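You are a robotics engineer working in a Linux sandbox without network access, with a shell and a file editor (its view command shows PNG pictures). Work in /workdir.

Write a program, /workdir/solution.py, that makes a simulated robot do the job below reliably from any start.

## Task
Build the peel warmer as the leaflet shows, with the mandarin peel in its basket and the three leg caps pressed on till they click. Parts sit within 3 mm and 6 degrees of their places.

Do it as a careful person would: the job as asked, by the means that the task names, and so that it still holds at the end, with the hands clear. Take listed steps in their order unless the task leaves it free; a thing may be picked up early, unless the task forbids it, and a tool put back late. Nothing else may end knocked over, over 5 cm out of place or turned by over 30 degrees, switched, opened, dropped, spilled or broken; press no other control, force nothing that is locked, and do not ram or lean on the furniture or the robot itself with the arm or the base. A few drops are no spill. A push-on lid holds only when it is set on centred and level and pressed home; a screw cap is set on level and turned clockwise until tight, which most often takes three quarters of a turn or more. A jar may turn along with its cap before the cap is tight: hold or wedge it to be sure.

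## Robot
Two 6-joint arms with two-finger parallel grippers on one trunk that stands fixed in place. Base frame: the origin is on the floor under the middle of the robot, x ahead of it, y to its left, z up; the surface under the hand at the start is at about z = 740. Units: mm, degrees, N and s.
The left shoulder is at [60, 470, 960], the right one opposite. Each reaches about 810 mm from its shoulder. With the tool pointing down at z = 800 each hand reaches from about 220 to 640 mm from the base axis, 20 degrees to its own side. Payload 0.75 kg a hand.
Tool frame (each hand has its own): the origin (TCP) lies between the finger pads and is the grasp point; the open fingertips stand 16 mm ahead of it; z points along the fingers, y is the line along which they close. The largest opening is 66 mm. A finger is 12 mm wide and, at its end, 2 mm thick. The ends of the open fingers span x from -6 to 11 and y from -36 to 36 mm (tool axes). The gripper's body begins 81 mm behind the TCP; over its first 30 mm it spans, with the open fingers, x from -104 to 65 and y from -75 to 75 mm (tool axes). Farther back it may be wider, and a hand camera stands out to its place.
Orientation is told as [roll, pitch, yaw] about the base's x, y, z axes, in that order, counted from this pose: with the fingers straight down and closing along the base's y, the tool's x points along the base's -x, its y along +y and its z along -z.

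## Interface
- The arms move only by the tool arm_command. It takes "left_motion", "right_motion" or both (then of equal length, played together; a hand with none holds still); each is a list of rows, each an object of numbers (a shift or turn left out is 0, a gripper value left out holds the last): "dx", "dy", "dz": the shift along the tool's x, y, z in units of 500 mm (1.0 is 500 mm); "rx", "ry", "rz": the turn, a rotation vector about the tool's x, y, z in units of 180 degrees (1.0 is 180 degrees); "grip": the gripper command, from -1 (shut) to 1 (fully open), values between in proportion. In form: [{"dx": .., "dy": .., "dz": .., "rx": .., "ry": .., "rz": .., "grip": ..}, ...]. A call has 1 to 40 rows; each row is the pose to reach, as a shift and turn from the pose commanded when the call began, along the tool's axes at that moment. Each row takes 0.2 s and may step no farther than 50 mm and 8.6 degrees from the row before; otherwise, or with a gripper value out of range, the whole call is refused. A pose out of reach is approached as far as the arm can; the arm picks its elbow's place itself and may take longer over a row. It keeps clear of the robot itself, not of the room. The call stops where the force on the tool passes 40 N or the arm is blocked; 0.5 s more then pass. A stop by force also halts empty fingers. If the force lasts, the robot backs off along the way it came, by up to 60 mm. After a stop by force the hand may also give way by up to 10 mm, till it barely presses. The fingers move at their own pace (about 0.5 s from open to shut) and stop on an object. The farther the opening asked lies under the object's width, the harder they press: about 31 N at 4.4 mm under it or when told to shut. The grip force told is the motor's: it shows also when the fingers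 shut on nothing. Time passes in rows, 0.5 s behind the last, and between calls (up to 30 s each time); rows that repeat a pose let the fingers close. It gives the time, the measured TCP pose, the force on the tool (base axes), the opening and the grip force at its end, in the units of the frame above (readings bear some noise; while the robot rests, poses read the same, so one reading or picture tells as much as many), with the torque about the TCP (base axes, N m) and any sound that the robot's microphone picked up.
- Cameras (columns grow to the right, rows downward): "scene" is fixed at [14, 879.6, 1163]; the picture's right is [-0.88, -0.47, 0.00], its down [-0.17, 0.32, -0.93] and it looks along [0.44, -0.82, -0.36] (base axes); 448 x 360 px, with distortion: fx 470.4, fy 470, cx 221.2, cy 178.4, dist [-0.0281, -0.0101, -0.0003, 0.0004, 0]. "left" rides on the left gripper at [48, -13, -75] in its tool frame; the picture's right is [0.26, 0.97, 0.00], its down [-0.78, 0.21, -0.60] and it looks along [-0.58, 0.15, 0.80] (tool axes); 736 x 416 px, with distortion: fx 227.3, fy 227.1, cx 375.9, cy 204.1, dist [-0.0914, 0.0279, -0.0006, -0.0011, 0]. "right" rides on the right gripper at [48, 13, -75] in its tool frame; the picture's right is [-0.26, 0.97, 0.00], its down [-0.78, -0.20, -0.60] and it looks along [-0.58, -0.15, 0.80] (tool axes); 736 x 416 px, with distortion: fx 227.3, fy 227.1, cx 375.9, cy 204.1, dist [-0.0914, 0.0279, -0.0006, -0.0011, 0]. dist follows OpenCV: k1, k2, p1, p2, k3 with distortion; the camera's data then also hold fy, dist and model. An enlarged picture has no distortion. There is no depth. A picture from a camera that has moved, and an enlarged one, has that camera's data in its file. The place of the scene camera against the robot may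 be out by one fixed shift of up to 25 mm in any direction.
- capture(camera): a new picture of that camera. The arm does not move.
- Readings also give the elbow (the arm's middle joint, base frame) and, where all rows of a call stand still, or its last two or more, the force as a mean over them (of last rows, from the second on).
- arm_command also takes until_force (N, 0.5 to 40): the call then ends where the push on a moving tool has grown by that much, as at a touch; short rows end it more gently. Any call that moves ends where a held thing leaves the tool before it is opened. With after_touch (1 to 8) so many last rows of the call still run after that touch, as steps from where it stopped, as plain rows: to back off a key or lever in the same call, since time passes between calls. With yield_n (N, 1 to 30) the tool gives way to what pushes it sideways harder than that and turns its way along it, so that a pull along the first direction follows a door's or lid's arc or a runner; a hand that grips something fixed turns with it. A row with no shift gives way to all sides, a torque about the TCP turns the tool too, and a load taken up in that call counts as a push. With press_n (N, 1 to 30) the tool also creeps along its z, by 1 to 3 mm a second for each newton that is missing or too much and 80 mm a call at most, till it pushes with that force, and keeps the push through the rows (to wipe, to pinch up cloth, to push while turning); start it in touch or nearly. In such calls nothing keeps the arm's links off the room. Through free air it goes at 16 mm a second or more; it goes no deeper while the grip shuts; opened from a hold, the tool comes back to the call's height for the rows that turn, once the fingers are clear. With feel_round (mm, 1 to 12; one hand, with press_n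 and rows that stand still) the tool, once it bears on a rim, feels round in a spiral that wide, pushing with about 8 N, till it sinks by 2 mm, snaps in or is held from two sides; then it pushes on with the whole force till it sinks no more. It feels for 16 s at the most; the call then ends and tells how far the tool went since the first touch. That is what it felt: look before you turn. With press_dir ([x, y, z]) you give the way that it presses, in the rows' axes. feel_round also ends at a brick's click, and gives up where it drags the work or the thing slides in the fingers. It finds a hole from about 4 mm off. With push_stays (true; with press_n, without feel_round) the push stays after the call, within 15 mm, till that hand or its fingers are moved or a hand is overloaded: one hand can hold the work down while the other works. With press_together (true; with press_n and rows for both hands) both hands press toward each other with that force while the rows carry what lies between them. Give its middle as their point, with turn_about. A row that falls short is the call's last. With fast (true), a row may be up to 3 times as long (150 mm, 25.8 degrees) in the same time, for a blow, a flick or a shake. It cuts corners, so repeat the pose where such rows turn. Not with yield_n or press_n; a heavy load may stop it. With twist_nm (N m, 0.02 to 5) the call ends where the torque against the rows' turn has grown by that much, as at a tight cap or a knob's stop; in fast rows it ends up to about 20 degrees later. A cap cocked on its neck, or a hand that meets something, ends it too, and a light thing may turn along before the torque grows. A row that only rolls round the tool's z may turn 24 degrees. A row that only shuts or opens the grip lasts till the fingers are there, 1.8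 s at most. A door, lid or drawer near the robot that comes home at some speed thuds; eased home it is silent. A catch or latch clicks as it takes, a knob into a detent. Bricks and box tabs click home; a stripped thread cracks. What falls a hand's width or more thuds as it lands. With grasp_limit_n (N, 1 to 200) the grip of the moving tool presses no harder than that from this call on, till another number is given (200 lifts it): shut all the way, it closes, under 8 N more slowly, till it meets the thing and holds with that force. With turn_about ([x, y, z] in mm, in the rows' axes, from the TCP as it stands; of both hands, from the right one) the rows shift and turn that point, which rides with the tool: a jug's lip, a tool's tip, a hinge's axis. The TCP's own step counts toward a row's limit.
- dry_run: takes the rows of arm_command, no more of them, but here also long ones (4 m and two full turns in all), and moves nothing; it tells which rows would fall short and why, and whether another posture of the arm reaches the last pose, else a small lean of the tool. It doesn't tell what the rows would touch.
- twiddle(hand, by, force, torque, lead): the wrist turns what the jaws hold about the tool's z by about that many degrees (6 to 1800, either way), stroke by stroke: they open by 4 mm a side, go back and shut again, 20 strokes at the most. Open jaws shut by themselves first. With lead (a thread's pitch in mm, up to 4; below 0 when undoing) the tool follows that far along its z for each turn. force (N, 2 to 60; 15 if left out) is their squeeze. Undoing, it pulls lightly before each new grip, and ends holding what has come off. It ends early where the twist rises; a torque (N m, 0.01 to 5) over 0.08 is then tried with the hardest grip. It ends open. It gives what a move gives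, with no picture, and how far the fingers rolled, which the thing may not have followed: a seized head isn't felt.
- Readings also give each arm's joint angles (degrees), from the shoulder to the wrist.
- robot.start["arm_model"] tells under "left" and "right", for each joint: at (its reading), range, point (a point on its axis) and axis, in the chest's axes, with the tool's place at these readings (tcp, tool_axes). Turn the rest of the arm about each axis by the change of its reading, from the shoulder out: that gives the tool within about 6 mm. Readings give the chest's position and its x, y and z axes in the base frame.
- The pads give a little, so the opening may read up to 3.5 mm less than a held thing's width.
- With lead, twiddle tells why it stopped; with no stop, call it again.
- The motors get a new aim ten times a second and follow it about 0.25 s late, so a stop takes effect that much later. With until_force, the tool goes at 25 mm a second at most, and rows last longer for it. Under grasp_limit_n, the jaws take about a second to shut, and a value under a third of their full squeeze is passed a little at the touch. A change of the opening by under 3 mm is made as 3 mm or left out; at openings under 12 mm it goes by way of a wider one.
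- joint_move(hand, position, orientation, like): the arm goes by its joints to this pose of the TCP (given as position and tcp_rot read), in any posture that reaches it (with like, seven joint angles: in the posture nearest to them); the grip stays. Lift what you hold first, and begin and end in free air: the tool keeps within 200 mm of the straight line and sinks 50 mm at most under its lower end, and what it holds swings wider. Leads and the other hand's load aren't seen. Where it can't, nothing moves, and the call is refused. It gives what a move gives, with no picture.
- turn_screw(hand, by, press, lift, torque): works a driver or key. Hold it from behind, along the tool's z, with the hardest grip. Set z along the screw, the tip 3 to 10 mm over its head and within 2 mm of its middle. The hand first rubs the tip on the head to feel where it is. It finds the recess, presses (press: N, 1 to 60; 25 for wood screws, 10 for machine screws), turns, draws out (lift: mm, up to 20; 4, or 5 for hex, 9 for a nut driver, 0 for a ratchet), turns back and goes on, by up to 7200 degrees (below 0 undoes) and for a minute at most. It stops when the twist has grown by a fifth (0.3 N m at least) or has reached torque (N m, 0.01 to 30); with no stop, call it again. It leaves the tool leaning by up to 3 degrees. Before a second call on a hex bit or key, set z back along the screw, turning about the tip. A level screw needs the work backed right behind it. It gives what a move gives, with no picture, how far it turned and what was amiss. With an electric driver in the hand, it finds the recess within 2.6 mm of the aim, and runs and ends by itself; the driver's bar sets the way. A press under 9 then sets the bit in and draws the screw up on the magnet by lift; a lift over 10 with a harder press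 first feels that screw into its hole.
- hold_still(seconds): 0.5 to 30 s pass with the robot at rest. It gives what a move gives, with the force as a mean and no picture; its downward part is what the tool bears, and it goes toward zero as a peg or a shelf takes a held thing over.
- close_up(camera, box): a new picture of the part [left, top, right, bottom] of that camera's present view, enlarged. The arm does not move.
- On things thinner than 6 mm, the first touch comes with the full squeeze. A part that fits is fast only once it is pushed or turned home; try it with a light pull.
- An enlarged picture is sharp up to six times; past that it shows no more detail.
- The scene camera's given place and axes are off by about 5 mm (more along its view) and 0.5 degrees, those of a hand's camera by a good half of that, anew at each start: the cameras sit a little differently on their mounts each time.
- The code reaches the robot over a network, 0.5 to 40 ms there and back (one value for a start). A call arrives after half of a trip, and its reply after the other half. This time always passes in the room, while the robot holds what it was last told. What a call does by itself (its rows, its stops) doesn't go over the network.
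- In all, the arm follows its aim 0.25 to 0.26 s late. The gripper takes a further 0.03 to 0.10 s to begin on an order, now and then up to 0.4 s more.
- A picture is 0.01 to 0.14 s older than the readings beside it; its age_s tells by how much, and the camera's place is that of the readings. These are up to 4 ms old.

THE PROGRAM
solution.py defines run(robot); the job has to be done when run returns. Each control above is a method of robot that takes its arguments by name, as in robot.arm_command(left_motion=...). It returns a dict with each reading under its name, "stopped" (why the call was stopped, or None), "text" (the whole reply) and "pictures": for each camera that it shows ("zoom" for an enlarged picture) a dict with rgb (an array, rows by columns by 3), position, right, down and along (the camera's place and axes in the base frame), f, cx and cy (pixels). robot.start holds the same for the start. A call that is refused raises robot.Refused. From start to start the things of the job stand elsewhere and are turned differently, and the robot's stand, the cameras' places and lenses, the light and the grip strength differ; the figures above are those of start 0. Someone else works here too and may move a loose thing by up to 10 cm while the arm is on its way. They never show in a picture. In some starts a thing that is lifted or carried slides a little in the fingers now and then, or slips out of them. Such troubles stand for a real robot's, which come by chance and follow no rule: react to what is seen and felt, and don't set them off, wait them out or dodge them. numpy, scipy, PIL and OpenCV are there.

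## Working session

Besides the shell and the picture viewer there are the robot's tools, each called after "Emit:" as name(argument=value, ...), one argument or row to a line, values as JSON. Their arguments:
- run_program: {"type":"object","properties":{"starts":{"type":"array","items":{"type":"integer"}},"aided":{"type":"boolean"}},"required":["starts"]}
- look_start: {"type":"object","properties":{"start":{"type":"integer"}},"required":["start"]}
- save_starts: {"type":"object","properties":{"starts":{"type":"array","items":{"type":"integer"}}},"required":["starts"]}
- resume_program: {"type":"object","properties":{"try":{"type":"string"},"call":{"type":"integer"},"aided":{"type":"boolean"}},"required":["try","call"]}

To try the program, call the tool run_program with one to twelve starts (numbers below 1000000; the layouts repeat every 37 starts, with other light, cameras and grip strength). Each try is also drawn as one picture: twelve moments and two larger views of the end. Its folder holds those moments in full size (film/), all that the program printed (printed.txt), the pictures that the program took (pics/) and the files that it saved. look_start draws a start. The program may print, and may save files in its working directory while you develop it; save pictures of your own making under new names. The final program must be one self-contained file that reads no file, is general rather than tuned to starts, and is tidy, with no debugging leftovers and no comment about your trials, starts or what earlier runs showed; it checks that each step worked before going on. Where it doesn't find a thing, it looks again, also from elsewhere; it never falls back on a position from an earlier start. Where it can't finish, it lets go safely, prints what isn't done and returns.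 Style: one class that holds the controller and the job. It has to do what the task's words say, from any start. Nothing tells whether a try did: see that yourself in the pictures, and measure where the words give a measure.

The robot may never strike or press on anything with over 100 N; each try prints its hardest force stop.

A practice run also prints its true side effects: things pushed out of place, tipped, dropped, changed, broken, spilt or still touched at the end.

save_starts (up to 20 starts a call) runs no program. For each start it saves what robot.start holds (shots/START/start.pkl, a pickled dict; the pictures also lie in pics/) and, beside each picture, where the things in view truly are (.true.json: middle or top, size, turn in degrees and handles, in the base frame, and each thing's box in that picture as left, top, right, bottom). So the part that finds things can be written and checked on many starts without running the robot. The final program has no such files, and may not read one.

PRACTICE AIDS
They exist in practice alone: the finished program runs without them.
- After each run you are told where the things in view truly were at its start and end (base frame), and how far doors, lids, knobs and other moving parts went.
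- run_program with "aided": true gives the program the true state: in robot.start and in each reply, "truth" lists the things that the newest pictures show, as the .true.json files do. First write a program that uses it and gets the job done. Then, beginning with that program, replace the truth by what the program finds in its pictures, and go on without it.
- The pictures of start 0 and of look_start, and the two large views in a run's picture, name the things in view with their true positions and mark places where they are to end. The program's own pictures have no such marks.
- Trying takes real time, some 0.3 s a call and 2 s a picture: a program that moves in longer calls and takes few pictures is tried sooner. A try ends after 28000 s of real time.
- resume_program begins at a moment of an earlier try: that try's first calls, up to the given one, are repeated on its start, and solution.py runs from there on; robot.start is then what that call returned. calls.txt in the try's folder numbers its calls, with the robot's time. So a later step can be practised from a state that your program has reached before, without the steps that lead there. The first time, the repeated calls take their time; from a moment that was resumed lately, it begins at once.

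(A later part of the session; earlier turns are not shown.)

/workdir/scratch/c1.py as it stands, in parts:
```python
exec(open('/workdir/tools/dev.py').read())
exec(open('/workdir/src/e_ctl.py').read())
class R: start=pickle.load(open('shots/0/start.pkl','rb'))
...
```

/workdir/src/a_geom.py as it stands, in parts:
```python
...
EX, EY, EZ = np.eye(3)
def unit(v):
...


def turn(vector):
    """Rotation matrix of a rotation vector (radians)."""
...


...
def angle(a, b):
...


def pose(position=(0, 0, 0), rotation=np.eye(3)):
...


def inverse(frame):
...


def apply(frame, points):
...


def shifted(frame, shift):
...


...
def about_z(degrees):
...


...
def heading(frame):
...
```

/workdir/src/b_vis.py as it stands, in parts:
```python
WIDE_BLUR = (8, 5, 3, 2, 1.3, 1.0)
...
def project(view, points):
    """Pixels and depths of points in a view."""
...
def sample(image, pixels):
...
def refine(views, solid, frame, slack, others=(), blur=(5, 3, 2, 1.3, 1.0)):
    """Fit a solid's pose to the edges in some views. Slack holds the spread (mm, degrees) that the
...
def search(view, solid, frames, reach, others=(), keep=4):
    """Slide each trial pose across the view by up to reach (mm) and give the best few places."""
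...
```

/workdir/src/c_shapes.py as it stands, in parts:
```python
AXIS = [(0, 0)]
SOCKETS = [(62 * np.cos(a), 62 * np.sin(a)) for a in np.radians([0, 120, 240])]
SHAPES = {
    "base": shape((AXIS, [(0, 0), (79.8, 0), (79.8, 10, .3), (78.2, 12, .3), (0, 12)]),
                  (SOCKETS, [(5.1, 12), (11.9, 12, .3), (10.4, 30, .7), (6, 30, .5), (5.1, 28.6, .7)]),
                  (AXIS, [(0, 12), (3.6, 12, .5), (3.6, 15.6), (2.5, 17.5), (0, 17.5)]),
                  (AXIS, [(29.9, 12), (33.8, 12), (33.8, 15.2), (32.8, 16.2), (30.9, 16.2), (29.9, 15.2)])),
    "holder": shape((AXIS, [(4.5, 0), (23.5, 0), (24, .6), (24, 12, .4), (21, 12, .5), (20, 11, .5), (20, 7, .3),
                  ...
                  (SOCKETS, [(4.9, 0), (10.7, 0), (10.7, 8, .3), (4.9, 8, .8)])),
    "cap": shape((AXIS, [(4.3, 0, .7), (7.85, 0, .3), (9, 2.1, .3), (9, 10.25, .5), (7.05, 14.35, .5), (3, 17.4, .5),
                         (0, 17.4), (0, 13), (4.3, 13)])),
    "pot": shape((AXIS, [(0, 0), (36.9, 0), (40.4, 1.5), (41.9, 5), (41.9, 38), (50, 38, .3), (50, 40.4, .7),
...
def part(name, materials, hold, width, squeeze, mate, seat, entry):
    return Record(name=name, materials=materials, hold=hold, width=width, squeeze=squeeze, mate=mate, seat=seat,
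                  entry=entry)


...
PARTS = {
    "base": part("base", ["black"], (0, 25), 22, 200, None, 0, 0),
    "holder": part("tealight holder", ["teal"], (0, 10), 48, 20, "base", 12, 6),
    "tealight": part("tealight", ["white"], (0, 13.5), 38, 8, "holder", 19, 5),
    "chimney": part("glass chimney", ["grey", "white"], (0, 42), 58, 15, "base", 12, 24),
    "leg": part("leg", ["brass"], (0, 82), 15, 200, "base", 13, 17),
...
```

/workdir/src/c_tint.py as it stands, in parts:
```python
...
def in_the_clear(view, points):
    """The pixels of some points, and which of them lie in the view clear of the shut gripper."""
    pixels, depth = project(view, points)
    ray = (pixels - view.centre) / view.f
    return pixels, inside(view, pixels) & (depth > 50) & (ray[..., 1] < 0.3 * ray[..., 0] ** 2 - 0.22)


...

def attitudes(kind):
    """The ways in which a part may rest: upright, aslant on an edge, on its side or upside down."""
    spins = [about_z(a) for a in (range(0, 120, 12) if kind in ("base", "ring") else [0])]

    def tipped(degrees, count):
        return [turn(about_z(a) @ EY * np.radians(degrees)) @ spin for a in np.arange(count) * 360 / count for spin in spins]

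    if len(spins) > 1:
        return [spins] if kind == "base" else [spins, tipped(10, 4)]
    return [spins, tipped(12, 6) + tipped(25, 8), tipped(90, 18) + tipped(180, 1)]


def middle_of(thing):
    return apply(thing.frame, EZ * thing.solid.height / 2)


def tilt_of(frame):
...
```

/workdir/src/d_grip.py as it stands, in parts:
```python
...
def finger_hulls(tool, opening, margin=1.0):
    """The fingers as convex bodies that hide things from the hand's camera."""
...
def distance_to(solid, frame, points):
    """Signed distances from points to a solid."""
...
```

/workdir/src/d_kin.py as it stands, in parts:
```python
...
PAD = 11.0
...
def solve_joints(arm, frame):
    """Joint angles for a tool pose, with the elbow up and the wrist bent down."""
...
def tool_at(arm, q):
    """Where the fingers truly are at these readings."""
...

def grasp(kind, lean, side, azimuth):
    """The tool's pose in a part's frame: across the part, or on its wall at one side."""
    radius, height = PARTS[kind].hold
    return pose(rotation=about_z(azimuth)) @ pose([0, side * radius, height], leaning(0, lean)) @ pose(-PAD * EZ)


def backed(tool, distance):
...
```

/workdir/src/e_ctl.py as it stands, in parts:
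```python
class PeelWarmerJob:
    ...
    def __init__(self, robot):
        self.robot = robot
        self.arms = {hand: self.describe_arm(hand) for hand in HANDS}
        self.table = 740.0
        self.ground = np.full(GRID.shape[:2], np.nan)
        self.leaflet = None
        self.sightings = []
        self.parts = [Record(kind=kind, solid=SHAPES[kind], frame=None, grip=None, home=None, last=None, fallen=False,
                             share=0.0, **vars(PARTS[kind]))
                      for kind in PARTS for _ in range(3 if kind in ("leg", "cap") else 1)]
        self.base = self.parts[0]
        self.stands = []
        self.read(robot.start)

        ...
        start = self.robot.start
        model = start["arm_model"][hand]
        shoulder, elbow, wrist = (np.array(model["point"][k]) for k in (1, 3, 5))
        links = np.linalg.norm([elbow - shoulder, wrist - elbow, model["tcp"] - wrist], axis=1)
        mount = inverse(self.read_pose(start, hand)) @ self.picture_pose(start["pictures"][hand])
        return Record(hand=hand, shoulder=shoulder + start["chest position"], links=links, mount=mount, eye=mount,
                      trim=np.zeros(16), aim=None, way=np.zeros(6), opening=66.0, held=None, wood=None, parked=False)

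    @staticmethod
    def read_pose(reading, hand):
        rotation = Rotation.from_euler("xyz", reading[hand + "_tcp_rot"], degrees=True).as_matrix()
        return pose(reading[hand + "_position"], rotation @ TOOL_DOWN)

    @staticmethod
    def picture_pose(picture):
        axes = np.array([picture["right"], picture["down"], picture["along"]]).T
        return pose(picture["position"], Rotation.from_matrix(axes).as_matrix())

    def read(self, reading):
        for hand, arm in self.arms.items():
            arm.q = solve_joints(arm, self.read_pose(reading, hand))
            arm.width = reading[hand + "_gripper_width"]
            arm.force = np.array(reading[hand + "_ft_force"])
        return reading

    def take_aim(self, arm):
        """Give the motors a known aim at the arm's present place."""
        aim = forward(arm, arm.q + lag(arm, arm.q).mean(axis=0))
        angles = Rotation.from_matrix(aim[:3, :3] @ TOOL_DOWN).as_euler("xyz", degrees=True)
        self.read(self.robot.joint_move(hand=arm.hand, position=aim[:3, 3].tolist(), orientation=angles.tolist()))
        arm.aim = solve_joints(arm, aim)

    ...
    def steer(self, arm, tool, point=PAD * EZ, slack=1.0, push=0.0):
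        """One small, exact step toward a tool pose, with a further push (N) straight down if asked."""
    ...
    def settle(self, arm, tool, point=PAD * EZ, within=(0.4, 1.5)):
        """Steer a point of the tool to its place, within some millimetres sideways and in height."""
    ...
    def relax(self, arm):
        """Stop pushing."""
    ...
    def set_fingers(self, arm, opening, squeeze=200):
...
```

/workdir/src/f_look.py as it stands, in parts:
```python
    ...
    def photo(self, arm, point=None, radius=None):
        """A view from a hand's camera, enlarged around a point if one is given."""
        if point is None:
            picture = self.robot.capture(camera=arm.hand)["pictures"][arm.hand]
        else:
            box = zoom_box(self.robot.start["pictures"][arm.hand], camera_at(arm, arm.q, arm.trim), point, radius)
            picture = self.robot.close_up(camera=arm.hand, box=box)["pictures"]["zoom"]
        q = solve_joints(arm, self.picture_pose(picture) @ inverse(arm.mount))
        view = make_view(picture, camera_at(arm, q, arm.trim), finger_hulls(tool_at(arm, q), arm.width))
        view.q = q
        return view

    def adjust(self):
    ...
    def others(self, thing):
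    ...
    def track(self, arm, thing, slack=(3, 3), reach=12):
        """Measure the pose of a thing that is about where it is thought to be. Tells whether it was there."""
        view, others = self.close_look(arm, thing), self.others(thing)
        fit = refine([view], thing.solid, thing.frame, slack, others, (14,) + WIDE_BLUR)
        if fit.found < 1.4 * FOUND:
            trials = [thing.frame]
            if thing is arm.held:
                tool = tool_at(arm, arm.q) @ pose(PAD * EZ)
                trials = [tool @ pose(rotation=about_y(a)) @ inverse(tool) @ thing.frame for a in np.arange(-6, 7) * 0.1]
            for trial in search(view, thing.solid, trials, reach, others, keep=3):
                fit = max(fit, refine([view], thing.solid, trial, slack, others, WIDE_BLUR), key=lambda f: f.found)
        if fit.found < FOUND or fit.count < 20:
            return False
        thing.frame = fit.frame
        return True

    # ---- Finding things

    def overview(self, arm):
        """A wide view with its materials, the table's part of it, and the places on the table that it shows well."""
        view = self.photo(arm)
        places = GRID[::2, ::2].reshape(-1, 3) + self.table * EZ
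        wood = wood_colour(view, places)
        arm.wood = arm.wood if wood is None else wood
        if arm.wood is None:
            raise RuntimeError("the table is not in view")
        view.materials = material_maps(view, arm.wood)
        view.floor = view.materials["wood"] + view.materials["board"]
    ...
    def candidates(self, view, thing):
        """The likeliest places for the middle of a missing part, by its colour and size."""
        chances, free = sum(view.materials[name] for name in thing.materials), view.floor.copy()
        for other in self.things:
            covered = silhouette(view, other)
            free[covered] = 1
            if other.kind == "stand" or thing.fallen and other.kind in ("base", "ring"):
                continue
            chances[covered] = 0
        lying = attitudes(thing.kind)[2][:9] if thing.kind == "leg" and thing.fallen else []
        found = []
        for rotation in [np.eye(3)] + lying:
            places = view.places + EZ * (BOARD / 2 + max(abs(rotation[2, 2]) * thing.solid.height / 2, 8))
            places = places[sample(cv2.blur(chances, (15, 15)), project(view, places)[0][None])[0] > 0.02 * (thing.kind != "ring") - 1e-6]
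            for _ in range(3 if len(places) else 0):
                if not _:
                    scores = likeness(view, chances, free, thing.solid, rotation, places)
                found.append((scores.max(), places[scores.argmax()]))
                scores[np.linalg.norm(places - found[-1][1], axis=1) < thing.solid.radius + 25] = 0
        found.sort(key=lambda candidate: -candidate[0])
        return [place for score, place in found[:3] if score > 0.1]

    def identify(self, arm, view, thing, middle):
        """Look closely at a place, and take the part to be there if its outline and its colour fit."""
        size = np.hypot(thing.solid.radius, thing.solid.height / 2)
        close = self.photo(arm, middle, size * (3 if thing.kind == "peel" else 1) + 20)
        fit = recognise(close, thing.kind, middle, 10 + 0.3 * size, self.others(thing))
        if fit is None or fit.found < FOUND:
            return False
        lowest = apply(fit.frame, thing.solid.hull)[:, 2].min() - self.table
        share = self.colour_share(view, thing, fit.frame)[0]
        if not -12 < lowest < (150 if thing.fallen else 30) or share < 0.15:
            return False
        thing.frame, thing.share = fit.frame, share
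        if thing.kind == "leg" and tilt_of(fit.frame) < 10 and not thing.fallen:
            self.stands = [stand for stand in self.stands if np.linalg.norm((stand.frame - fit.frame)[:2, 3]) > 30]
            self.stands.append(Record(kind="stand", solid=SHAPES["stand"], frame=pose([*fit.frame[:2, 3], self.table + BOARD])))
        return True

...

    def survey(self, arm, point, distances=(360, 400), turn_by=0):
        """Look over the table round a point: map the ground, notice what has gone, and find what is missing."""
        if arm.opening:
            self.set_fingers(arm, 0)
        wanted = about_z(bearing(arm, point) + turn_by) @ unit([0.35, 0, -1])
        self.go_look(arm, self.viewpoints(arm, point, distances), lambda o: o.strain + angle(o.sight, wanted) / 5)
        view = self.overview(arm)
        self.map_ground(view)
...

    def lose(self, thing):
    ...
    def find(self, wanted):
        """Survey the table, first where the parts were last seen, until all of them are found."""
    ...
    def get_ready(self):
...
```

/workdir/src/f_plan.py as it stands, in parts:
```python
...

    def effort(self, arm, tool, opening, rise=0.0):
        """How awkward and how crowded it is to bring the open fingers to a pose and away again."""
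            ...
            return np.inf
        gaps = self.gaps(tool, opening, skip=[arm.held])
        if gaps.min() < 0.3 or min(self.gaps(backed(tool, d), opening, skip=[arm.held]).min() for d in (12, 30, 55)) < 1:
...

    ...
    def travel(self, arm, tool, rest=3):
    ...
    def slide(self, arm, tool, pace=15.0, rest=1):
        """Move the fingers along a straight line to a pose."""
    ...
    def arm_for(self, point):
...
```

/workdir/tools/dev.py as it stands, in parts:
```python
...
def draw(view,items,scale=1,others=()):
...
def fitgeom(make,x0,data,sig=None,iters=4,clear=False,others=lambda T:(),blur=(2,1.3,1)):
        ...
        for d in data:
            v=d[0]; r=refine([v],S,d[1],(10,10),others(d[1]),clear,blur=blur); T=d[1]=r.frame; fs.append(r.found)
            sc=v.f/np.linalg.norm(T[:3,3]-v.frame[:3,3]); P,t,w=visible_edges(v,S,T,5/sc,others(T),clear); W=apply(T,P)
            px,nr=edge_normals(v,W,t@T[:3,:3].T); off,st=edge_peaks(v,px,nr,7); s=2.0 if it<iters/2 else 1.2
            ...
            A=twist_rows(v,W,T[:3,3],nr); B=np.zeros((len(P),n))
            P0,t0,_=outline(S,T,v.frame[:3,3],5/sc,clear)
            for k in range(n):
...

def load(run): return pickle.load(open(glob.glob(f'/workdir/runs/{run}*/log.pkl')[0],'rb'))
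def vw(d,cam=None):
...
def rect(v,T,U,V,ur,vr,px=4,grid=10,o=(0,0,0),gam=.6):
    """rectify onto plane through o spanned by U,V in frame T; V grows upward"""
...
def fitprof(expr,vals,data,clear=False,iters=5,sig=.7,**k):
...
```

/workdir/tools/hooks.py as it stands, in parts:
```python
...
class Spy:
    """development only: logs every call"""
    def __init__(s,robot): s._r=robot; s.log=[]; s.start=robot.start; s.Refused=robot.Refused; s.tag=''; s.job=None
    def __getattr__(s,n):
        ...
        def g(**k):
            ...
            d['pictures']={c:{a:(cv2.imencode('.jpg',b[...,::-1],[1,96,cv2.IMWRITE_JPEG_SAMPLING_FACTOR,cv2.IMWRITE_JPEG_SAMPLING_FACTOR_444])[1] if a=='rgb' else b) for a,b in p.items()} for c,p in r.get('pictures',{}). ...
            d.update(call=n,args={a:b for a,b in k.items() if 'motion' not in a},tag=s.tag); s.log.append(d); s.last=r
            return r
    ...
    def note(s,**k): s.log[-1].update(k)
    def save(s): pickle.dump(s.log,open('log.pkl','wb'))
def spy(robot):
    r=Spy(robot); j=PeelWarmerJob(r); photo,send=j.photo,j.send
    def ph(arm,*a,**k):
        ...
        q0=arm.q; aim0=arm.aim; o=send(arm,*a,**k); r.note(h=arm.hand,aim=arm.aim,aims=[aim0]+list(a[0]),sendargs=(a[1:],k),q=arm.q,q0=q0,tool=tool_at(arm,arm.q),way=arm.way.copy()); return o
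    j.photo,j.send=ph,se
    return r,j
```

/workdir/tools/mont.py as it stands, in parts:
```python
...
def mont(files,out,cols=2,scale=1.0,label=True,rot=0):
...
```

```bash
cd /workdir; cat >> tools/hooks.py <<'E'
_rec=recognise
def recognise(view,kind,middle,*a,**k):
    f=_rec(view,kind,middle,*a,**k); SPY[0].note(rec=(kind,middle,f and (f.frame,f.found,f.count))); return f
SPY=[]
E
sed -i 's/    r=Spy(robot); j=/    r=Spy(robot); SPY.append(r); j=/' tools/hooks.py
cat > scratch/d6.py <<'E'
exec(open('tools/dev.py').read())
ims=[]
for s,pts in((5,[(265,-134,763),(397,-18,751),(495,198,808)]),(29,[(370,-179,752),(582,78,807)])):
    L=pickle.load(open(f'runs/015_start{s}/log.pkl','rb'))
    for P in pts:
        for i,d in enumerate(L[:-1]):
            nx=[e for e in L[i+1:] if 'things' in e]
            if d['call']=='close_up' and nx:
                new=[(k,T) for (k,T) in nx[0]['things'] if np.linalg.norm(apply(T,EZ*SHAPES[k].height/2)-P)<3 and k!='stand' and not any(k==k2 and np.allclose(T,T2) for k2,T2 in d['things'])]
                if new: k,T=new[0]; v=vw(d); ims.append(draw(v,[(SHAPES[k],T)])); print(k,refine([v],SHAPES[k],T,(1,1),blur=(1,)).found); break
    g=L[-1]['ground']; ims.append(cv2.resize(np.where(np.isnan(g),128,np.where(g>0,255,0)).astype(np.uint8),(736,276)))
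mont(ims,'scratch/a.png',3,.65)
E
python scratch/d6.py
```

```text
cap 0.6974587578825524
leg 0.7202122462289794
cap 0.5323179688275902
leg 0.34417617102096804
```

View /workdir/scratch/a.png

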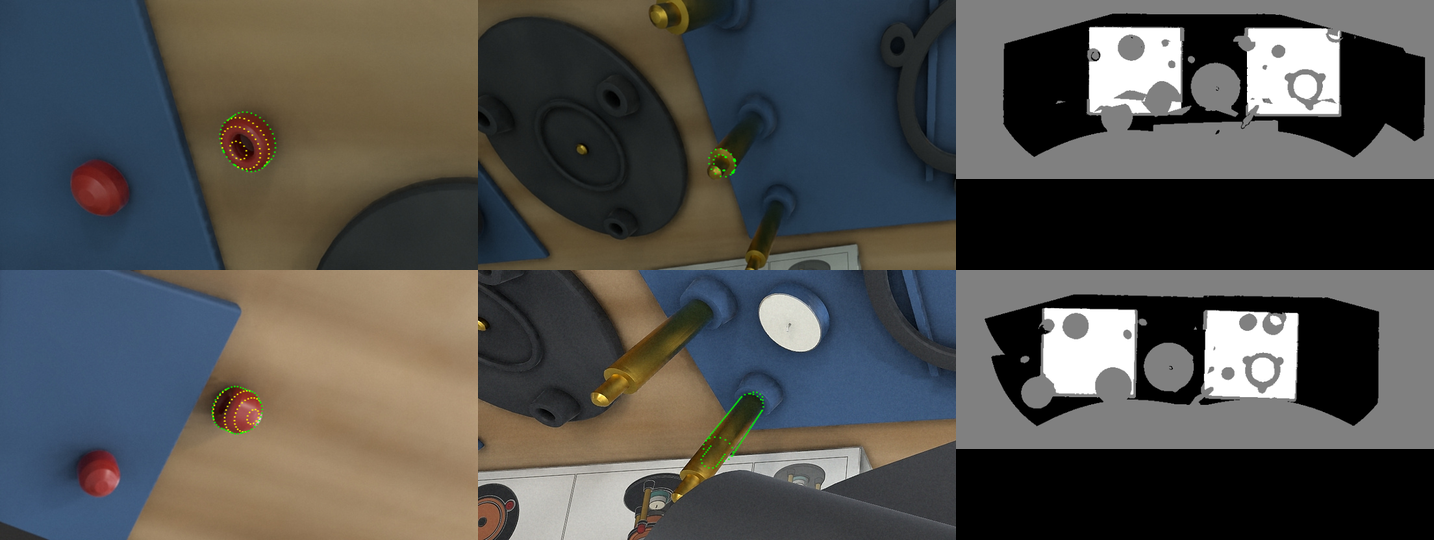

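```bash
cd /workdir; python - <<'E'
s=open('src/c_tint.py').read()
a=s.index('def attitudes'); b=s.index('def middle_of')
s=s[:a]+'''def attitudes(kind, fallen=False):
    """The ways in which a part may rest, in groups, each with how far off (degrees) it may be:
    upright, aslant on an edge, on its side, upside down."""
    spins = [about_z(a) for a in (range(0, 120, 12) if kind in ("base", "ring") else [0])]

    def tipped(degrees, count):
        return [turn(about_z(a) @ EY * np.radians(degrees)) @ spin for a in np.arange(count) * 360 / count for spin in spins]

    if len(spins) > 1:
        return [(spins, 5)] + fallen * [(tipped(12, 5), 8)]
    aslant = [(tipped(12, 6) + tipped(25, 8), 6)] if fallen or kind not in ("leg", "cap") else []
    over = [(tipped(90, 18), 4), (tipped(180, 1), 1)] if fallen or kind == "cap" else []
    return [(spins, 2 if aslant else 0.5)] + aslant + over


'''+s[b:]
a=s.index('def recognise')
s=s[:a]+'''def cap_end_agrees(view, frame):
    """Whether the end of a cap that faces the view is dark if it is the hollow one, and light if it is the top."""
    solid = SHAPES["cap"]
    facing = unit(view.frame[:3, 3] - frame[:3, 3]) @ frame[:3, 2]
    end = np.array([(0, 0, 0), (2, 0, 0), (-2, 0, 0), (0, 2, 0), (0, -2, 0)]) + EZ * solid.height * (facing > 0)
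    end, body = (sample(view.smooth, project(view, apply(frame, p))[0][None])[0, :, 0] for p in (end, solid.skin))
    return abs(facing) < 0.45 or (end.mean() < 0.65 * np.percentile(body, 70)) == (facing < 0)


def recognise(view, kind, middle, reach, others=(), fallen=False, depths=(1,)):
    """The best fit of a part, at rest in any way, with its middle seen near a point."""
    solid, eye, fits = SHAPES[kind], view.frame[:3, 3], []
    for rotations, slack in attitudes(kind, fallen):
        trials = [pose(eye + (middle - eye) * depth - rotation[:, 2] * solid.height / 2, rotation)
                  for rotation in rotations for depth in depths]
        for trial in search(view, solid, trials, reach, others, keep=3):
            fit = refine([view], solid, trial, (6, slack), others, WIDE_BLUR)
            fit.merit = fit.found * fit.count ** 0.3 * (0.7 if kind == "cap" and not cap_end_agrees(view, fit.frame) else 1)
            fits.append(fit)
    return max(fits, key=lambda fit: fit.merit, default=None)
'''
s=s.replace("0.3 * ray[..., 0] ** 2 - 0.22","0.3 * ray[..., 0] ** 2 - 0.27")
open('src/c_tint.py','w').write(s)
s=open('src/f_look.py').read()
s=s.replace("attitudes(thing.kind)[2][:9] if","attitudes(thing.kind, True)[2][0][:9] if").replace("10 + 0.3 * size, self.others(thing))","10 + 0.3 * size, self.others(thing), thing.fallen)")
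open('src/f_look.py','w').write(s)
E
cat > scratch/d7.py <<'E'
exec(open('tools/dev.py').read())
n=0;ims=[]
for s in (2,5,7,17,23,29,30,4,6,11,27,36):
    L=pickle.load(open(f'runs/014_start{s}/log.pkl','rb')); off=L[-1]['off']
    for d in L:
        if d['tag']=='part' and d['thing']['name']=='leg cap':
            v=vw(d); v.fingers=finger_hulls(d['tool'],0); c=np.array(d['thing']['centre'])+off
            f=recognise(v,'cap',c,12); t=tilt_of(f.frame) if f else -1
            low=d['thing']['centre'][2]<752
            if low or t>10 or f.found<.45:
                print(s,d['thing']['centre'],d['thing']['size'],'%.0f %.2f'%(t,f.found) if f else None, 'sight %.0f'%angle(v.frame[:3,3]-c,EZ))
                if f:
                    p=project(v,apply(f.frame,EZ*8))[0].astype(int)*2; im=draw(v,[(SHAPES['cap'],f.frame)],2); ims.append(im[max(p[1]-100,0):p[1]+100,max(p[0]-100,0):p[0]+100])
            n+=1
print(n); mont(ims,'scratch/a.png',7)
E
python scratch/d7.py
```

```text
2 [421.0, -501.0, 749.0] [18.0, 18.0, 18.0] 90 0.59 sight 24
2 [421.0, -501.0, 749.0] [18.0, 18.0, 18.0] 89 0.61 sight 37
5 [393.0, -16.0, 749.0] [18.0, 18.0, 18.0] 180 0.70 sight 42
7 [276.0, -66.0, 749.0] [18.0, 18.0, 18.0] 89 0.36 sight 40
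23 [410.0, -128.0, 749.0] [18.0, 18.0, 18.0] 90 0.47 sight 40
23 [410.0, -128.0, 749.0] [18.0, 18.0, 18.0] 90 0.36 sight 17
29 [378.0, -176.0, 749.0] [18.0, 18.0, 18.0] 90 0.51 sight 24
29 [512.0, -557.0, 749.0] [18.0, 18.0, 18.0] 90 0.51 sight 39
29 [378.0, -176.0, 749.0] [18.0, 18.0, 18.0] 91 0.55 sight 7
29 [512.0, -557.0, 749.0] [18.0, 18.0, 18.0] 89 0.48 sight 47
4 [446.0, -88.0, 749.0] [18.0, 18.0, 18.0] 0 0.62 sight 40
4 [446.0, -88.0, 749.0] [18.0, 18.0, 18.0] 0 0.70 sight 27
56
```

View /workdir/scratch/a.png

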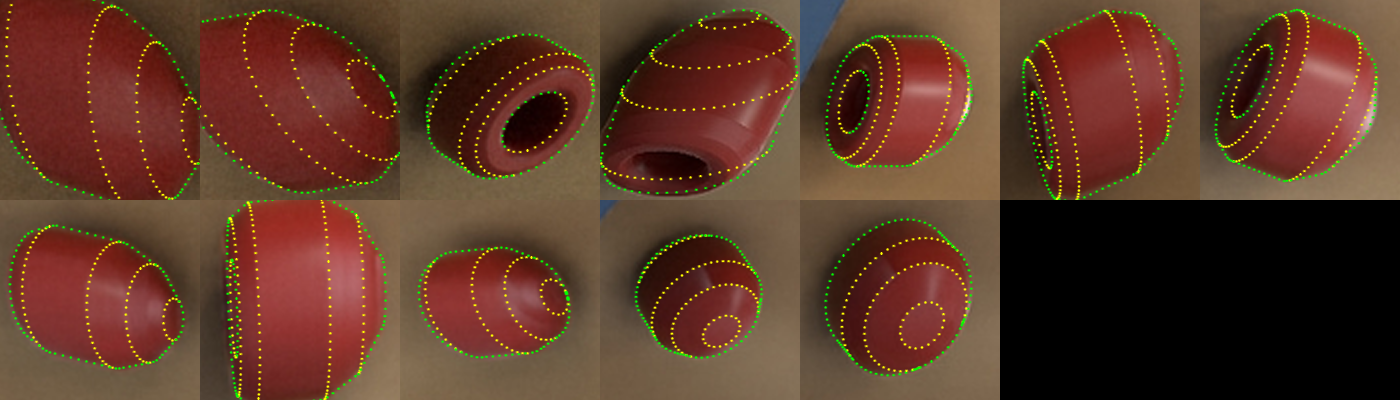

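```bash
cd /workdir; python - <<'E'
s=open('tools/dev.py').read()
s=s.replace("others(d[1]),clear,blur=blur)","others(d[1]),blur=blur)").replace("others(T),clear)","others(T))").replace("5/sc,clear)","5/sc)")
open('tools/dev.py','w').write(s)
E
cat > scratch/d8.py <<'E'
exec(open('tools/dev.py').read())
data=[]
for s in (2,5,7,23,29,4,11):
    L=pickle.load(open(f'runs/014_start{s}/log.pkl','rb')); off=L[-1]['off']
    for d in L:
        if d['tag']=='part' and d['thing']['name']=='leg cap' and (d['thing']['centre'][2]<752 or s in(11,29)):
            v=vw(d); c=np.array(d['thing']['centre'])+off
            f=recognise(v,'cap',c,12)
            if f and f.found>.4 or s==23: data.append((v,f.frame))
S,data=fitprof("(AXIS,[(a,0,.7),(b,0,.3),(9,c,.3),(9,d,.5),(e,f,.5),(g,h,.5),(0,h),(0,13),(a,13)])",dict(a=4.3,b=7.85,c=2.1,d=10.25,e=7.05,f=14.35,g=3,h=17.6),data,iters=7,sig=1)
ims=[]
for v,T in data:
    if tilt_of(T)>30:
        # side view rectified in the plane through the axis
        e=unit(v.frame[:3,3]-T[:3,3])@T[:3,:3]; U=unit(np.cross(EZ,e))
        if abs(e[2])<.5:
            im=rect(v,T,U,EZ,(-12,12),(-3,21),px=14,grid=100); P=S.faces[:,2:4]
            for sg in(1,-1): cv2.polylines(im,[np.array([((12+sg*r)*14,(21-z)*14) for r,z in P],np.int32)],False,(0,255,0),1)
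            ims.append(im); print(round(e[2],2),end=' ')
mont(ims,'scratch/a.png',4)
E
python scratch/d8.py
```

```text
found [0.63 0.63 0.71 0.54 0.52 0.73 0.6  0.57 0.73 0.58 0.59 0.7  0.71 0.74 0.75 0.75 0.83 0.79] a=4.06 b=7.66 c=2.22 d=10.35 e=7.06 f=14.54 g=2.99 h=17.65
    sd [0.33 0.26 0.31 0.3  0.13 0.28 0.19 0.31]
    pose dev [ 41.4  177.7    6.12] [np.float64(89.7), np.float64(88.4), np.float64(177.7), np.float64(91.0), np.float64(91.7), np.float64(1.0), np.float64(90.4), np.float64(88.5), np.float64(1.2), np.float64(91.2), np.float64(88.6), np.float64(0.1), np.float64(0.2), np.float64(1.0), np.float64(0.4), np.float64(0.3), np.float64(0.5), np.float64(0.6)] z 744.16
0.39 -0.21 -0.4 0.47 -0.09 
```

View /workdir/scratch/a.png

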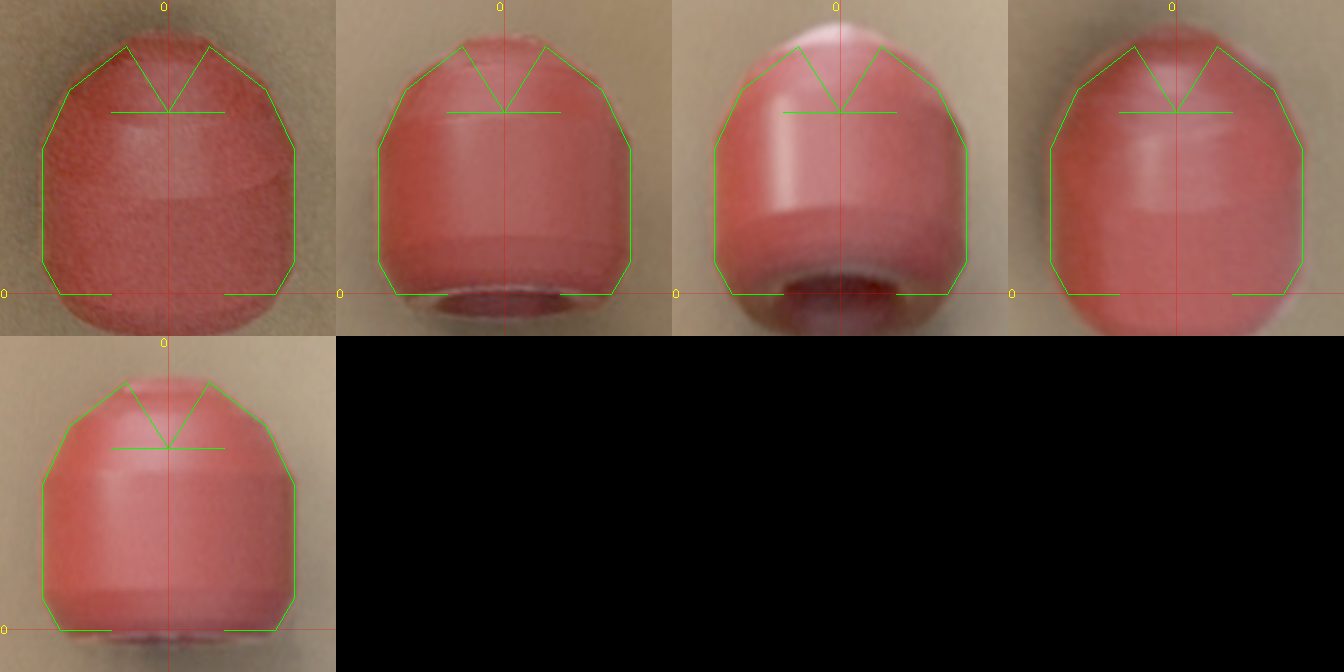

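```bash
cd /workdir; python - <<'E'
s=open('src/c_shapes.py').read()
s=s.replace("""[(4.3, 0, .7), (7.85, 0, .3), (9, 2.1, .3), (9, 10.25, .5), (7.05, 14.35, .5), (3, 17.4, .5),
                         (0, 17.4), (0, 13), (4.3, 13)]""","""[(4.3, 0, .7), (7.65, 0, .3), (9, 2.3, .3), (9, 10.5, .5), (7.1, 14.7, .5), (3, 17.85, .5),
                         (0, 17.85), (0, 13), (4.3, 13)]""")
open('src/c_shapes.py','w').write(s)
s=open('src/e_ctl.py').read()
s=s.replace('''            arm.q = solve_joints(arm, self.read_pose(reading, hand))
''','''            self.set_joints(arm, solve_joints(arm, self.read_pose(reading, hand)))
''').replace('''    def take_aim''','''    @staticmethod
    def set_joints(arm, q):
        arm.q = q
        if arm.held:
            arm.held.frame = tool_at(arm, q) @ arm.held.grip

    def take_aim''')
s=s.replace("share=0.0, **vars","share=0.0, place=None, **vars")
open('src/e_ctl.py','w').write(s)
s=open('src/f_look.py').read()
s=s.replace("        view.q = q\n","        view.q = q\n        self.set_joints(arm, q)\n")
s=s.replace('''        thing.frame = fit.frame
        return True

    # ---- Finding''','''        thing.frame = fit.frame
        if thing is arm.held:
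            thing.grip = inverse(tool_at(arm, arm.q)) @ fit.frame
        if thing is self.base:
            self.move_base(fit.frame)
        return True

    def move_base(self, frame):
        self.base.frame = frame
        for thing in self.parts:
            if thing.home is not None:
                thing.frame = frame @ thing.home

    # ---- Finding''')
s=s.replace("def survey(self, arm, point, distances=(360, 400), turn_by=0):","def survey(self, arm, point, distances=(360, 400), turn_by=0, slope=0.35):").replace("unit([0.35, 0, -1])","unit([slope, 0, -1])")
open('src/f_look.py','w').write(s)
s=open('src/f_plan.py').read()
s=s.replace("def effort(self, arm, tool, opening, rise=0.0):","def effort(self, arm, tool, opening, rise=0.0, skip=()):").replace("skip=[arm.held])","skip=skip)")
open('src/f_plan.py','w').write(s)
E
cat > src/g_act.py <<'E'

    # ---- Handling

    def seat(self, thing):
        """Where a part is to end, on the part that carries it as that was last seen."""
        place = SOCKETS[thing.place] if thing.kind in ("leg", "cap") else (0, 0)
        carrier = self.carrier(thing)
        if carrier is not self.base:
            place = (0, 0)
        level = thing.seat - carrier.seat
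        return pose(apply(carrier.frame, [*place, level]), about_z(heading(self.base.frame)))

    def carrier(self, thing):
        if thing.mate == "base":
            return self.base
        return next(other for other in self.parts if other.kind == thing.mate and other.home is not None
                    and (thing.kind != "cap" or other.place == thing.place))

    def is_seated(self, thing):
        seat = self.seat(thing)
        miss = middle_of(thing) - apply(seat, EZ * thing.solid.height / 2)
        if thing.kind == "peel":
            return np.hypot(*miss[:2]) < 22 and -6 < miss[2] < 11
        tilt = min(tilt_of(thing.frame), 180 - tilt_of(thing.frame)) if thing.kind == "chimney" else tilt_of(thing.frame)
        return np.hypot(*miss[:2]) < 2.8 and abs(miss[2]) < 2.5 and tilt < 4.5

    def picks(self, arm, thing):
        """The ways to take hold of a part where it lies, easiest first."""
        tilt, options = tilt_of(thing.frame), []
        if tilt > 5 and thing.kind != "ring":
            level = np.cross(EZ, thing.frame[:3, 2]) @ thing.frame[:3, :3]
            thing.frame = thing.frame @ pose(rotation=about_z(np.degrees(np.arctan2(-level[0], level[1]))))
        leans = range(-20, 51, 10) if tilt < 45 else range(-175, 176, 10)
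        azimuths = (0, 180) if 45 < tilt < 135 else range(0, 360, 15)
        for lean, side, azimuth in product(leans, (1, -1) if thing.hold[0] else (0,), azimuths):
            hold = grasp(thing.kind, lean, side, azimuth, lying=tilt > 45)
            tool = thing.frame @ hold
            if tool[2, 2] < -0.6 and not (thing.kind == "ring" and abs((azimuth + 90 * side) % 120 - 60) > 20):
                cost = self.effort(arm, tool, thing.width + 2 * thing.gap, rise=30)
                if cost < np.inf:
                    options.append(Record(hold=hold, lean=lean, side=side, azimuth=azimuth, cost=cost))
        return sorted(options, key=lambda option: option.cost)

    def placing(self, arm, thing, grip):
        """The easiest way to seat a part with some grip: its cost, and where the part is let go, from its seat."""
        seat, best = self.seat(thing), (np.inf, None)
        for drop in range(0, 31, 5) if thing.kind == "peel" else (0,):
            for spin in range(0, 360, 120 if thing.kind == "ring" else 12):
                end = pose(drop * EZ, about_z(spin))
                tool = seat @ end @ inverse(grip)
                cost = self.effort(arm, tool, thing.width + 7, thing.entry + 25, [thing]) + drop / 2
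                best = min(best, (cost, end), key=lambda option: option[0])
        return best

    def plan(self, arm, thing):
        """The easiest hold that serves both to pick a part up and to seat it, or None."""
        placings, best = {}, (np.inf, None)
        for option in self.picks(arm, thing):
            if option.cost >= best[0]:
                break
            key = (option.lean, option.side, option.azimuth % 120 if thing.kind == "ring" else 0)
            if key not in placings:
                usable = -20 <= option.lean <= (65 if thing.kind == "leg" else 50)
                placings[key] = self.placing(arm, thing, inverse(option.hold))[0] if usable else np.inf
            cost = option.cost + placings[key] + ((option.lean - 22) / 20) ** 2
            best = min(best, (cost, option.hold), key=lambda option: option[0])
        return best[1]

    def inspect(self, thing):
        """Find a part if need be, and measure it and its neighbours from near by. Gives the arm that did."""
        for turn_by in (0, 40, -40, 0):
            if thing.frame is None and not self.find([thing]):
                break
            middle = middle_of(thing)
            arm = self.arm_for(middle)
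            view = self.survey(arm, middle, (220, 250, 300), turn_by, slope=0.55)
            if thing.frame is None:
                continue
            for other in self.others(thing):
                if other.kind != "stand" and np.linalg.norm(middle_of(other) - middle) < 130 + other.solid.radius:
                    self.glance(view, other)
            if self.identify(arm, view, thing, middle_of(thing)):
                return arm
            if turn_by:
                self.lose(thing)
        raise RuntimeError("it is not to be seen")

    def glance(self, view, thing):
        """Correct the place of a loose thing by a wide view."""
        if thing.home is None and thing is not self.base:
            fit = refine([view], thing.solid, thing.frame, (3, 0.5), self.others(thing), (4, 3, 2, 1.3))
            if fit.found > 0.5 and fit.count > 15:
                thing.frame = fit.frame

    def grip_at(self, arm, thing, hold):
        """Bring the fingers round a thing, measuring it on the way, and shut them."""
        self.set_fingers(arm, thing.width + 2 * thing.gap)
        for back in (60, 25):
            (self.travel if back == 60 else self.slide)(arm, backed(thing.frame @ hold, back), rest=3)
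            before = thing.frame
            if not self.track(arm, thing, (3, 1.5)) or np.linalg.norm((thing.frame - before)[:3, 3]) > 15:
                raise RuntimeError("it is not where it was")
        tool = thing.frame @ hold
        for back in (15, 7, 2):
            self.steer(arm, backed(tool, back))
        self.settle(arm, tool, within=(0.9, 0.7))
        self.set_fingers(arm, 0, thing.squeeze)
        if not thing.width - 6 < arm.width < thing.width + 5:
            raise RuntimeError("the fingers did not close on it")

    def pick(self, arm, thing, hold):
        self.grip_at(arm, thing, hold)
        tool = tool_at(arm, arm.q)
        thing.grip, thing.home, arm.held = inverse(tool) @ thing.frame, None, thing
        if thing.kind == "leg":
            for height in (3, 7, 12, 17):
                self.steer(arm, shifted(tool, height * EZ), thing.grip[:3, 3])
        self.slide(arm, shifted(tool, 35 * EZ), rest=3)
        self.check_hold(arm)

    def check_hold(self, arm):
        """Measure how the held part lies in the fingers."""
        thing = arm.held
        if self.track(arm, thing, (2, 4)):
            pads = apply(thing.grip, np.zeros((1, 3)))
            if distance_to(thing.solid, thing.grip, np.array([PAD * EZ]))[0] < (thing.width / 2 + 3 if not thing.hold[0] else 5):
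                return
        raise RuntimeError("it is not in the fingers")

    def lower(self, arm, tool, point, step=4.0):
        """Let a held part down to a pose, giving way sideways. Tells how far above that it has stuck."""
        strain_mm, miss = 0.0, apply(tool_at(arm, arm.q), point) - apply(tool, point)
        while miss[2] > 0.7 and strain_mm < 9:
            wanted = np.r_[0.4 * miss[:2], max(miss[2] - step, 0)]
            short = self.steer(arm, shifted(tool, wanted), point)[0]
            strain_mm = max(0.0, strain_mm + short[2] - 0.3 * (miss[2] - wanted[2] - short[2]))
            strain_mm += 1.5 * (miss[2] - wanted[2] - short[2] < 0.2)
            miss = wanted + short
        return miss[2]

    def press(self, arm, point):
        """Push straight down, harder and harder, until it clicks."""
        start, free = tool_at(arm, arm.q), arm.force[2]
        for _ in range(9):
            here = tool_at(arm, arm.q)
            level = shifted(start, EZ * (apply(here, point) - apply(start, point))[2])
            reply = self.steer(arm, level, point, push=4.0)[1]
            if "click" in reply["text"]:
                return True
            if np.linalg.norm(arm.force) > 33:
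                break
        return False

    def let_go(self, arm, opening):
        self.relax(arm)
        thing, arm.held = arm.held, None
        self.set_fingers(arm, opening)
        tool = tool_at(arm, arm.q)
        self.steer(arm, backed(tool, 5))
        self.slide(arm, backed(tool, 60), rest=3)
        return thing

    def put_on(self, arm, thing):
        """Carry a held part to its seat, line it up by sight, set it in and let go."""
        end = None
        for height in (thing.entry + 25, thing.entry + 12, thing.entry + 4):
            if end is None:
                end = self.placing(arm, thing, thing.grip)[1]
                if end is None:
                    raise RuntimeError("it cannot be seated as it lies in the fingers")
                self.travel(arm, shifted(self.seat(thing) @ end, (height - end[2, 3]) * EZ) @ inverse(thing.grip))
            else:
                tool = shifted(self.seat(thing) @ end, (height - end[2, 3]) * EZ) @ inverse(thing.grip)
                self.steer(arm, tool, thing.grip[:3, 3], slack=3)
                self.settle(arm, tool, thing.grip[:3, 3], (1.0, 2.0))
            self.check_hold(arm)
            carrier = self.carrier(thing)
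            seen = self.track(arm, self.base, (3, 0.5))
            if carrier is not self.base:
                seen = self.track(arm, carrier, (1.2, 0.4))
        tool, point = self.seat(thing) @ end @ inverse(thing.grip), thing.grip[:3, 3]
        self.settle(arm, shifted(tool, (thing.entry + 2 - end[2, 3]) * EZ), point, (0.45, 1.5))
        left = self.lower(arm, tool, point)
        if thing.kind == "cap" and left < 8:
            thing.clicked = self.press(arm, point)
        self.let_go(arm, thing.width + 7)
        self.track(arm, self.base, (3, 0.5))
        return self.track(arm, thing, (2, 2)) and self.is_seated(thing)

    def recover(self, arm):
        """Get a hand clear after a setback."""
        if arm.held:
            self.lose(arm.held)
            arm.held = None
        self.set_fingers(arm, max(arm.opening, arm.width + 10))
        self.slide(arm, backed(tool_at(arm, arm.q), 60))
        self.take_aim(arm)

    def mount(self, thing):
        for attempt in range(3):
            arm = None
            try:
                arm = self.inspect(thing)
                hold = self.plan(arm, thing)
                if hold is None:
                    raise RuntimeError("no way to take it")
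                self.pick(arm, thing, hold)
                if self.put_on(arm, thing):
                    thing.home = inverse(self.base.frame) @ thing.frame
                    return True
                print("not seated", thing.name)
                return False
            except RuntimeError as setback:
                print(f"{thing.name}: {setback}")
                if arm:
                    self.recover(arm)
        return False

    def build(self):
        self.get_ready()
        point = self.base.frame[:3, 3] + 50 * EX
        self.survey(self.arm_for(point), point)
        self.find(self.parts)
        for kind in list(PARTS)[1:]:
            for _ in range(3 if kind in ("leg", "cap") else 1):
                loose = [thing for thing in self.parts if thing.kind == kind and thing.home is None]
                thing = min(loose, key=lambda t: np.inf if t.frame is None else t.frame[0, 3])
                if kind in ("leg", "cap"):
                    shoulder = self.arm_for(middle_of(thing)).shoulder
                    taken = [other.place for other in self.parts if other.kind == kind and other.home is not None]
                    thing.place = max(set(range(3)) - set(taken),
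                                      key=lambda k: np.linalg.norm(apply(self.base.frame, [*SOCKETS[k], 0]) - shoulder))
                if not self.mount(thing):
                    return
E
python - <<'E'
s=open('/workdir/src/d_kin.py').read()
s=s.replace('''def grasp(kind, lean, side, azimuth):
    """The tool's pose in a part's frame: across the part, or on its wall at one side."""
    radius, height = PARTS[kind].hold
''','''def grasp(kind, lean, side, azimuth, lying=False):
    """The tool's pose in a part's frame: across the part, or on its wall at one side."""
    radius, height = PARTS[kind].hold
    if lying and kind != "leg":
        height = min(height, 0.4 * SHAPES[kind].height)
''')
open('/workdir/src/d_kin.py','w').write(s)
s=open('/workdir/src/c_shapes.py').read()
s=s.replace("                  entry=entry)","                  entry=entry, gap=min(7, (66 - width) / 2))")
open('/workdir/src/c_shapes.py','w').write(s)
s=open('/workdir/tools/hooks.py').read()
s=s.replace("    j.photo,j.send=ph,se\n","""    j.photo,j.send=ph,se
    def wrap(name,note):
        f=getattr(j,name)
        def g(*a,**k):
            n=len(r.log); old=r.stack; r.stack=old+[name]
            try: o=f(*a,**k)
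            finally: r.stack=old
            note(o,*a,**k); return o
        setattr(j,name,g)
    def tr(o,arm,thing,*a,**k): r.note(track=(thing.kind,o,thing.frame.copy(),None if thing.grip is None else thing.grip.copy(),LAST[0].found,LAST[0].count,thing is arm.held))
    def st(o,arm,tool,point=PAD*EZ,slack=1,push=0): r.note(steer=(o[0],apply(tool,point),push))
    wrap('track',tr); wrap('steer',st)
    for n in('inspect','pick','put_on','lower','press','let_go','settle','recover','survey','travel','slide','grip_at'): wrap(n,lambda *a,**k:0)
    m=j.mount
    def mo(thing): r.tag=thing.kind+str(thing.place if thing.place is not None else ''); return m(thing)
    j.mount=mo
""").replace("s.tag=''; s.job=None","s.tag=''; s.job=None; s.stack=[]").replace("tag=s.tag)","tag=s.tag,stack=s.stack,text=r['text'] if 'click' in r['text'] or 'sound' in r['text'] or 'thud' in r['text'] else None)")
s+='''
_ref=refine; LAST=[None]
def refine(*a,**k):
    LAST[0]=_ref(*a,**k); return LAST[0]
'''
open('/workdir/tools/hooks.py','w').write(s)
E
cat > scratch/x7.py <<'E'
def run(robot):
    r,j=spy(robot)
    try: j.build()
    finally: r.save(); print('cpu',time.process_time())
E
tools/mk.sh scratch/x7.py; python -c "import solution"
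```

```text
(no output)
```

Emit:
run_program(
  starts=[9,22],
)

```text
start 9: the program ran to its end; ended at 375 s after 340 calls; force stops 0; side effects: none; picture: runs/016_start9/film.png
truly, at the start (base frame, mm): peel warmer base middle [476.0, 11.0, 755.0], turned -83.0 degrees; tealight holder middle [309.0, 120.0, 753.0], turned 37.0 degrees; tealight middle [293.0, 241.0, 756.0], turned 93.0 degrees; glass chimney middle [303.0, 359.0, 774.0], turned -30.0 degrees; brass leg middle [415.0, 165.0, 807.0], turned -90.0 degrees; brass leg middle [480.0, 165.0, 807.0], turned -90.0 degrees; brass leg middle [545.0, 165.0, 807.0], turned -90.0 degrees; pot ring middle [489.0, 325.0, 759.0], turned -90.0 degrees; copper pot middle [510.0, -158.0, 776.0], turned -90.0 degrees; steeping basket middle [570.0, -323.0, 772.0], turned 13.0 degrees; mandarin peel middle [282.0, -190.0, 755.0], turned 44.0 degrees; copper lid middle [373.0, -164.0, 764.0], turned 98.0 degrees; leg cap middle [361.0, -371.0, 757.0], turned 171.0 degrees; leg cap middle [492.0, -344.0, 757.0], turned -22.0 degrees; leg cap middle [455.0, -284.0, 757.0], turned 15.0 degrees; peel warmer parts board middle [435.0, 280.0, 753.0], turned -90.0 degrees
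truly, at the end (base frame, mm): peel warmer base middle [476.0, 11.0, 755.0], turned -83.0 degrees; tealight holder middle [475.0, 12.0, 758.0], turned 53.0 degrees; tealight middle [475.0, 13.0, 767.0], turned 28.0 degrees; glass chimney middle [475.0, 12.0, 778.0], turned -143.0 degrees; brass leg middle [537.0, 19.0, 811.0], turned 171.0 degrees; brass leg middle [505.0, -77.0, 748.0], turned -93.0 degrees; brass leg middle [546.0, 165.0, 807.0], turned -90.0 degrees; pot ring middle [490.0, 325.0, 759.0], turned -90.0 degrees; copper pot middle [510.0, -158.0, 776.0], turned -90.0 degrees; steeping basket middle [570.0, -323.0, 772.0], turned 13.0 degrees; mandarin peel middle [282.0, -190.0, 755.0], turned 44.0 degrees; copper lid middle [373.0, -164.0, 764.0], turned 98.0 degrees; leg cap middle [361.0, -371.0, 757.0], turned 171.0 degrees; leg cap middle [492.0, -344.0, 757.0], turned -22.0 degrees; leg cap middle [455.0, -284.0, 757.0], turned 15.0 degrees; peel warmer leaflet middle [698.0, -10.0, 873.0], turned -89.0 degrees
not seated leg
cpu 42.10916771

start 22: the program ran to its end; ended at 524 s after 464 calls; force stops 0; side effects: none; picture: runs/016_start22/film.png
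truly, at the start (base frame, mm): peel warmer base middle [476.0, 3.0, 755.0], turned -90.0 degrees; tealight holder middle [327.0, 430.0, 754.0], turned -78.0 degrees; tealight middle [294.0, 180.0, 755.0], turned -55.0 degrees; glass chimney middle [343.0, 336.0, 774.0], turned -90.0 degrees; brass leg middle [423.0, 166.0, 807.0], turned -90.0 degrees; brass leg middle [488.0, 166.0, 807.0], turned -90.0 degrees; brass leg middle [553.0, 166.0, 807.0], turned -90.0 degrees; pot ring middle [498.0, 326.0, 759.0], turned -90.0 degrees; copper pot middle [510.0, -158.0, 776.0], turned -90.0 degrees; steeping basket middle [616.0, -326.0, 764.0], turned -37.0 degrees; mandarin peel middle [359.0, -402.0, 758.0], turned 21.0 degrees; copper lid middle [407.0, -230.0, 764.0], turned -90.0 degrees; leg cap middle [436.0, -357.0, 757.0], turned 83.0 degrees; leg cap middle [354.0, -99.0, 757.0], turned 41.0 degrees; leg cap middle [291.0, -250.0, 757.0], turned -123.0 degrees; peel warmer parts board middle [443.0, 281.0, 753.0], turned -90.0 degrees
truly, at the end (base frame, mm): peel warmer base middle [476.0, 3.0, 755.0], turned -90.0 degrees; tealight holder middle [476.0, 3.0, 758.0], turned -29.0 degrees; tealight middle [477.0, 3.0, 767.0], turned 70.0 degrees; glass chimney middle [475.0, 3.0, 778.0], turned 153.0 degrees; brass leg middle [538.0, 3.0, 811.0], turned 163.0 degrees; brass leg middle [445.0, -51.0, 811.0], turned 176.0 degrees; brass leg middle [456.0, 44.0, 822.0], turned -129.0 degrees; pot ring middle [498.0, 326.0, 759.0], turned -90.0 degrees; copper pot middle [510.0, -158.0, 776.0], turned -90.0 degrees; steeping basket middle [616.0, -326.0, 764.0], turned -37.0 degrees; mandarin peel middle [359.0, -402.0, 758.0], turned 21.0 degrees;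 copper lid middle [407.0, -230.0, 764.0], turned -90.0 degrees; leg cap middle [436.0, -357.0, 757.0], turned 83.0 degrees; leg cap middle [354.0, -99.0, 757.0], turned 41.0 degrees; leg cap middle [291.0, -250.0, 757.0], turned -123.0 degrees; peel warmer parts board middle [444.0, 281.0, 753.0], turned -90.0 degrees
tealight holder: it cannot be seated as it lies in the fingers
tealight holder: stopped in row 7 (left hand): the held thing left the tool; the commanded pose is now the measured one
not seated leg
cpu 60.248534226
```

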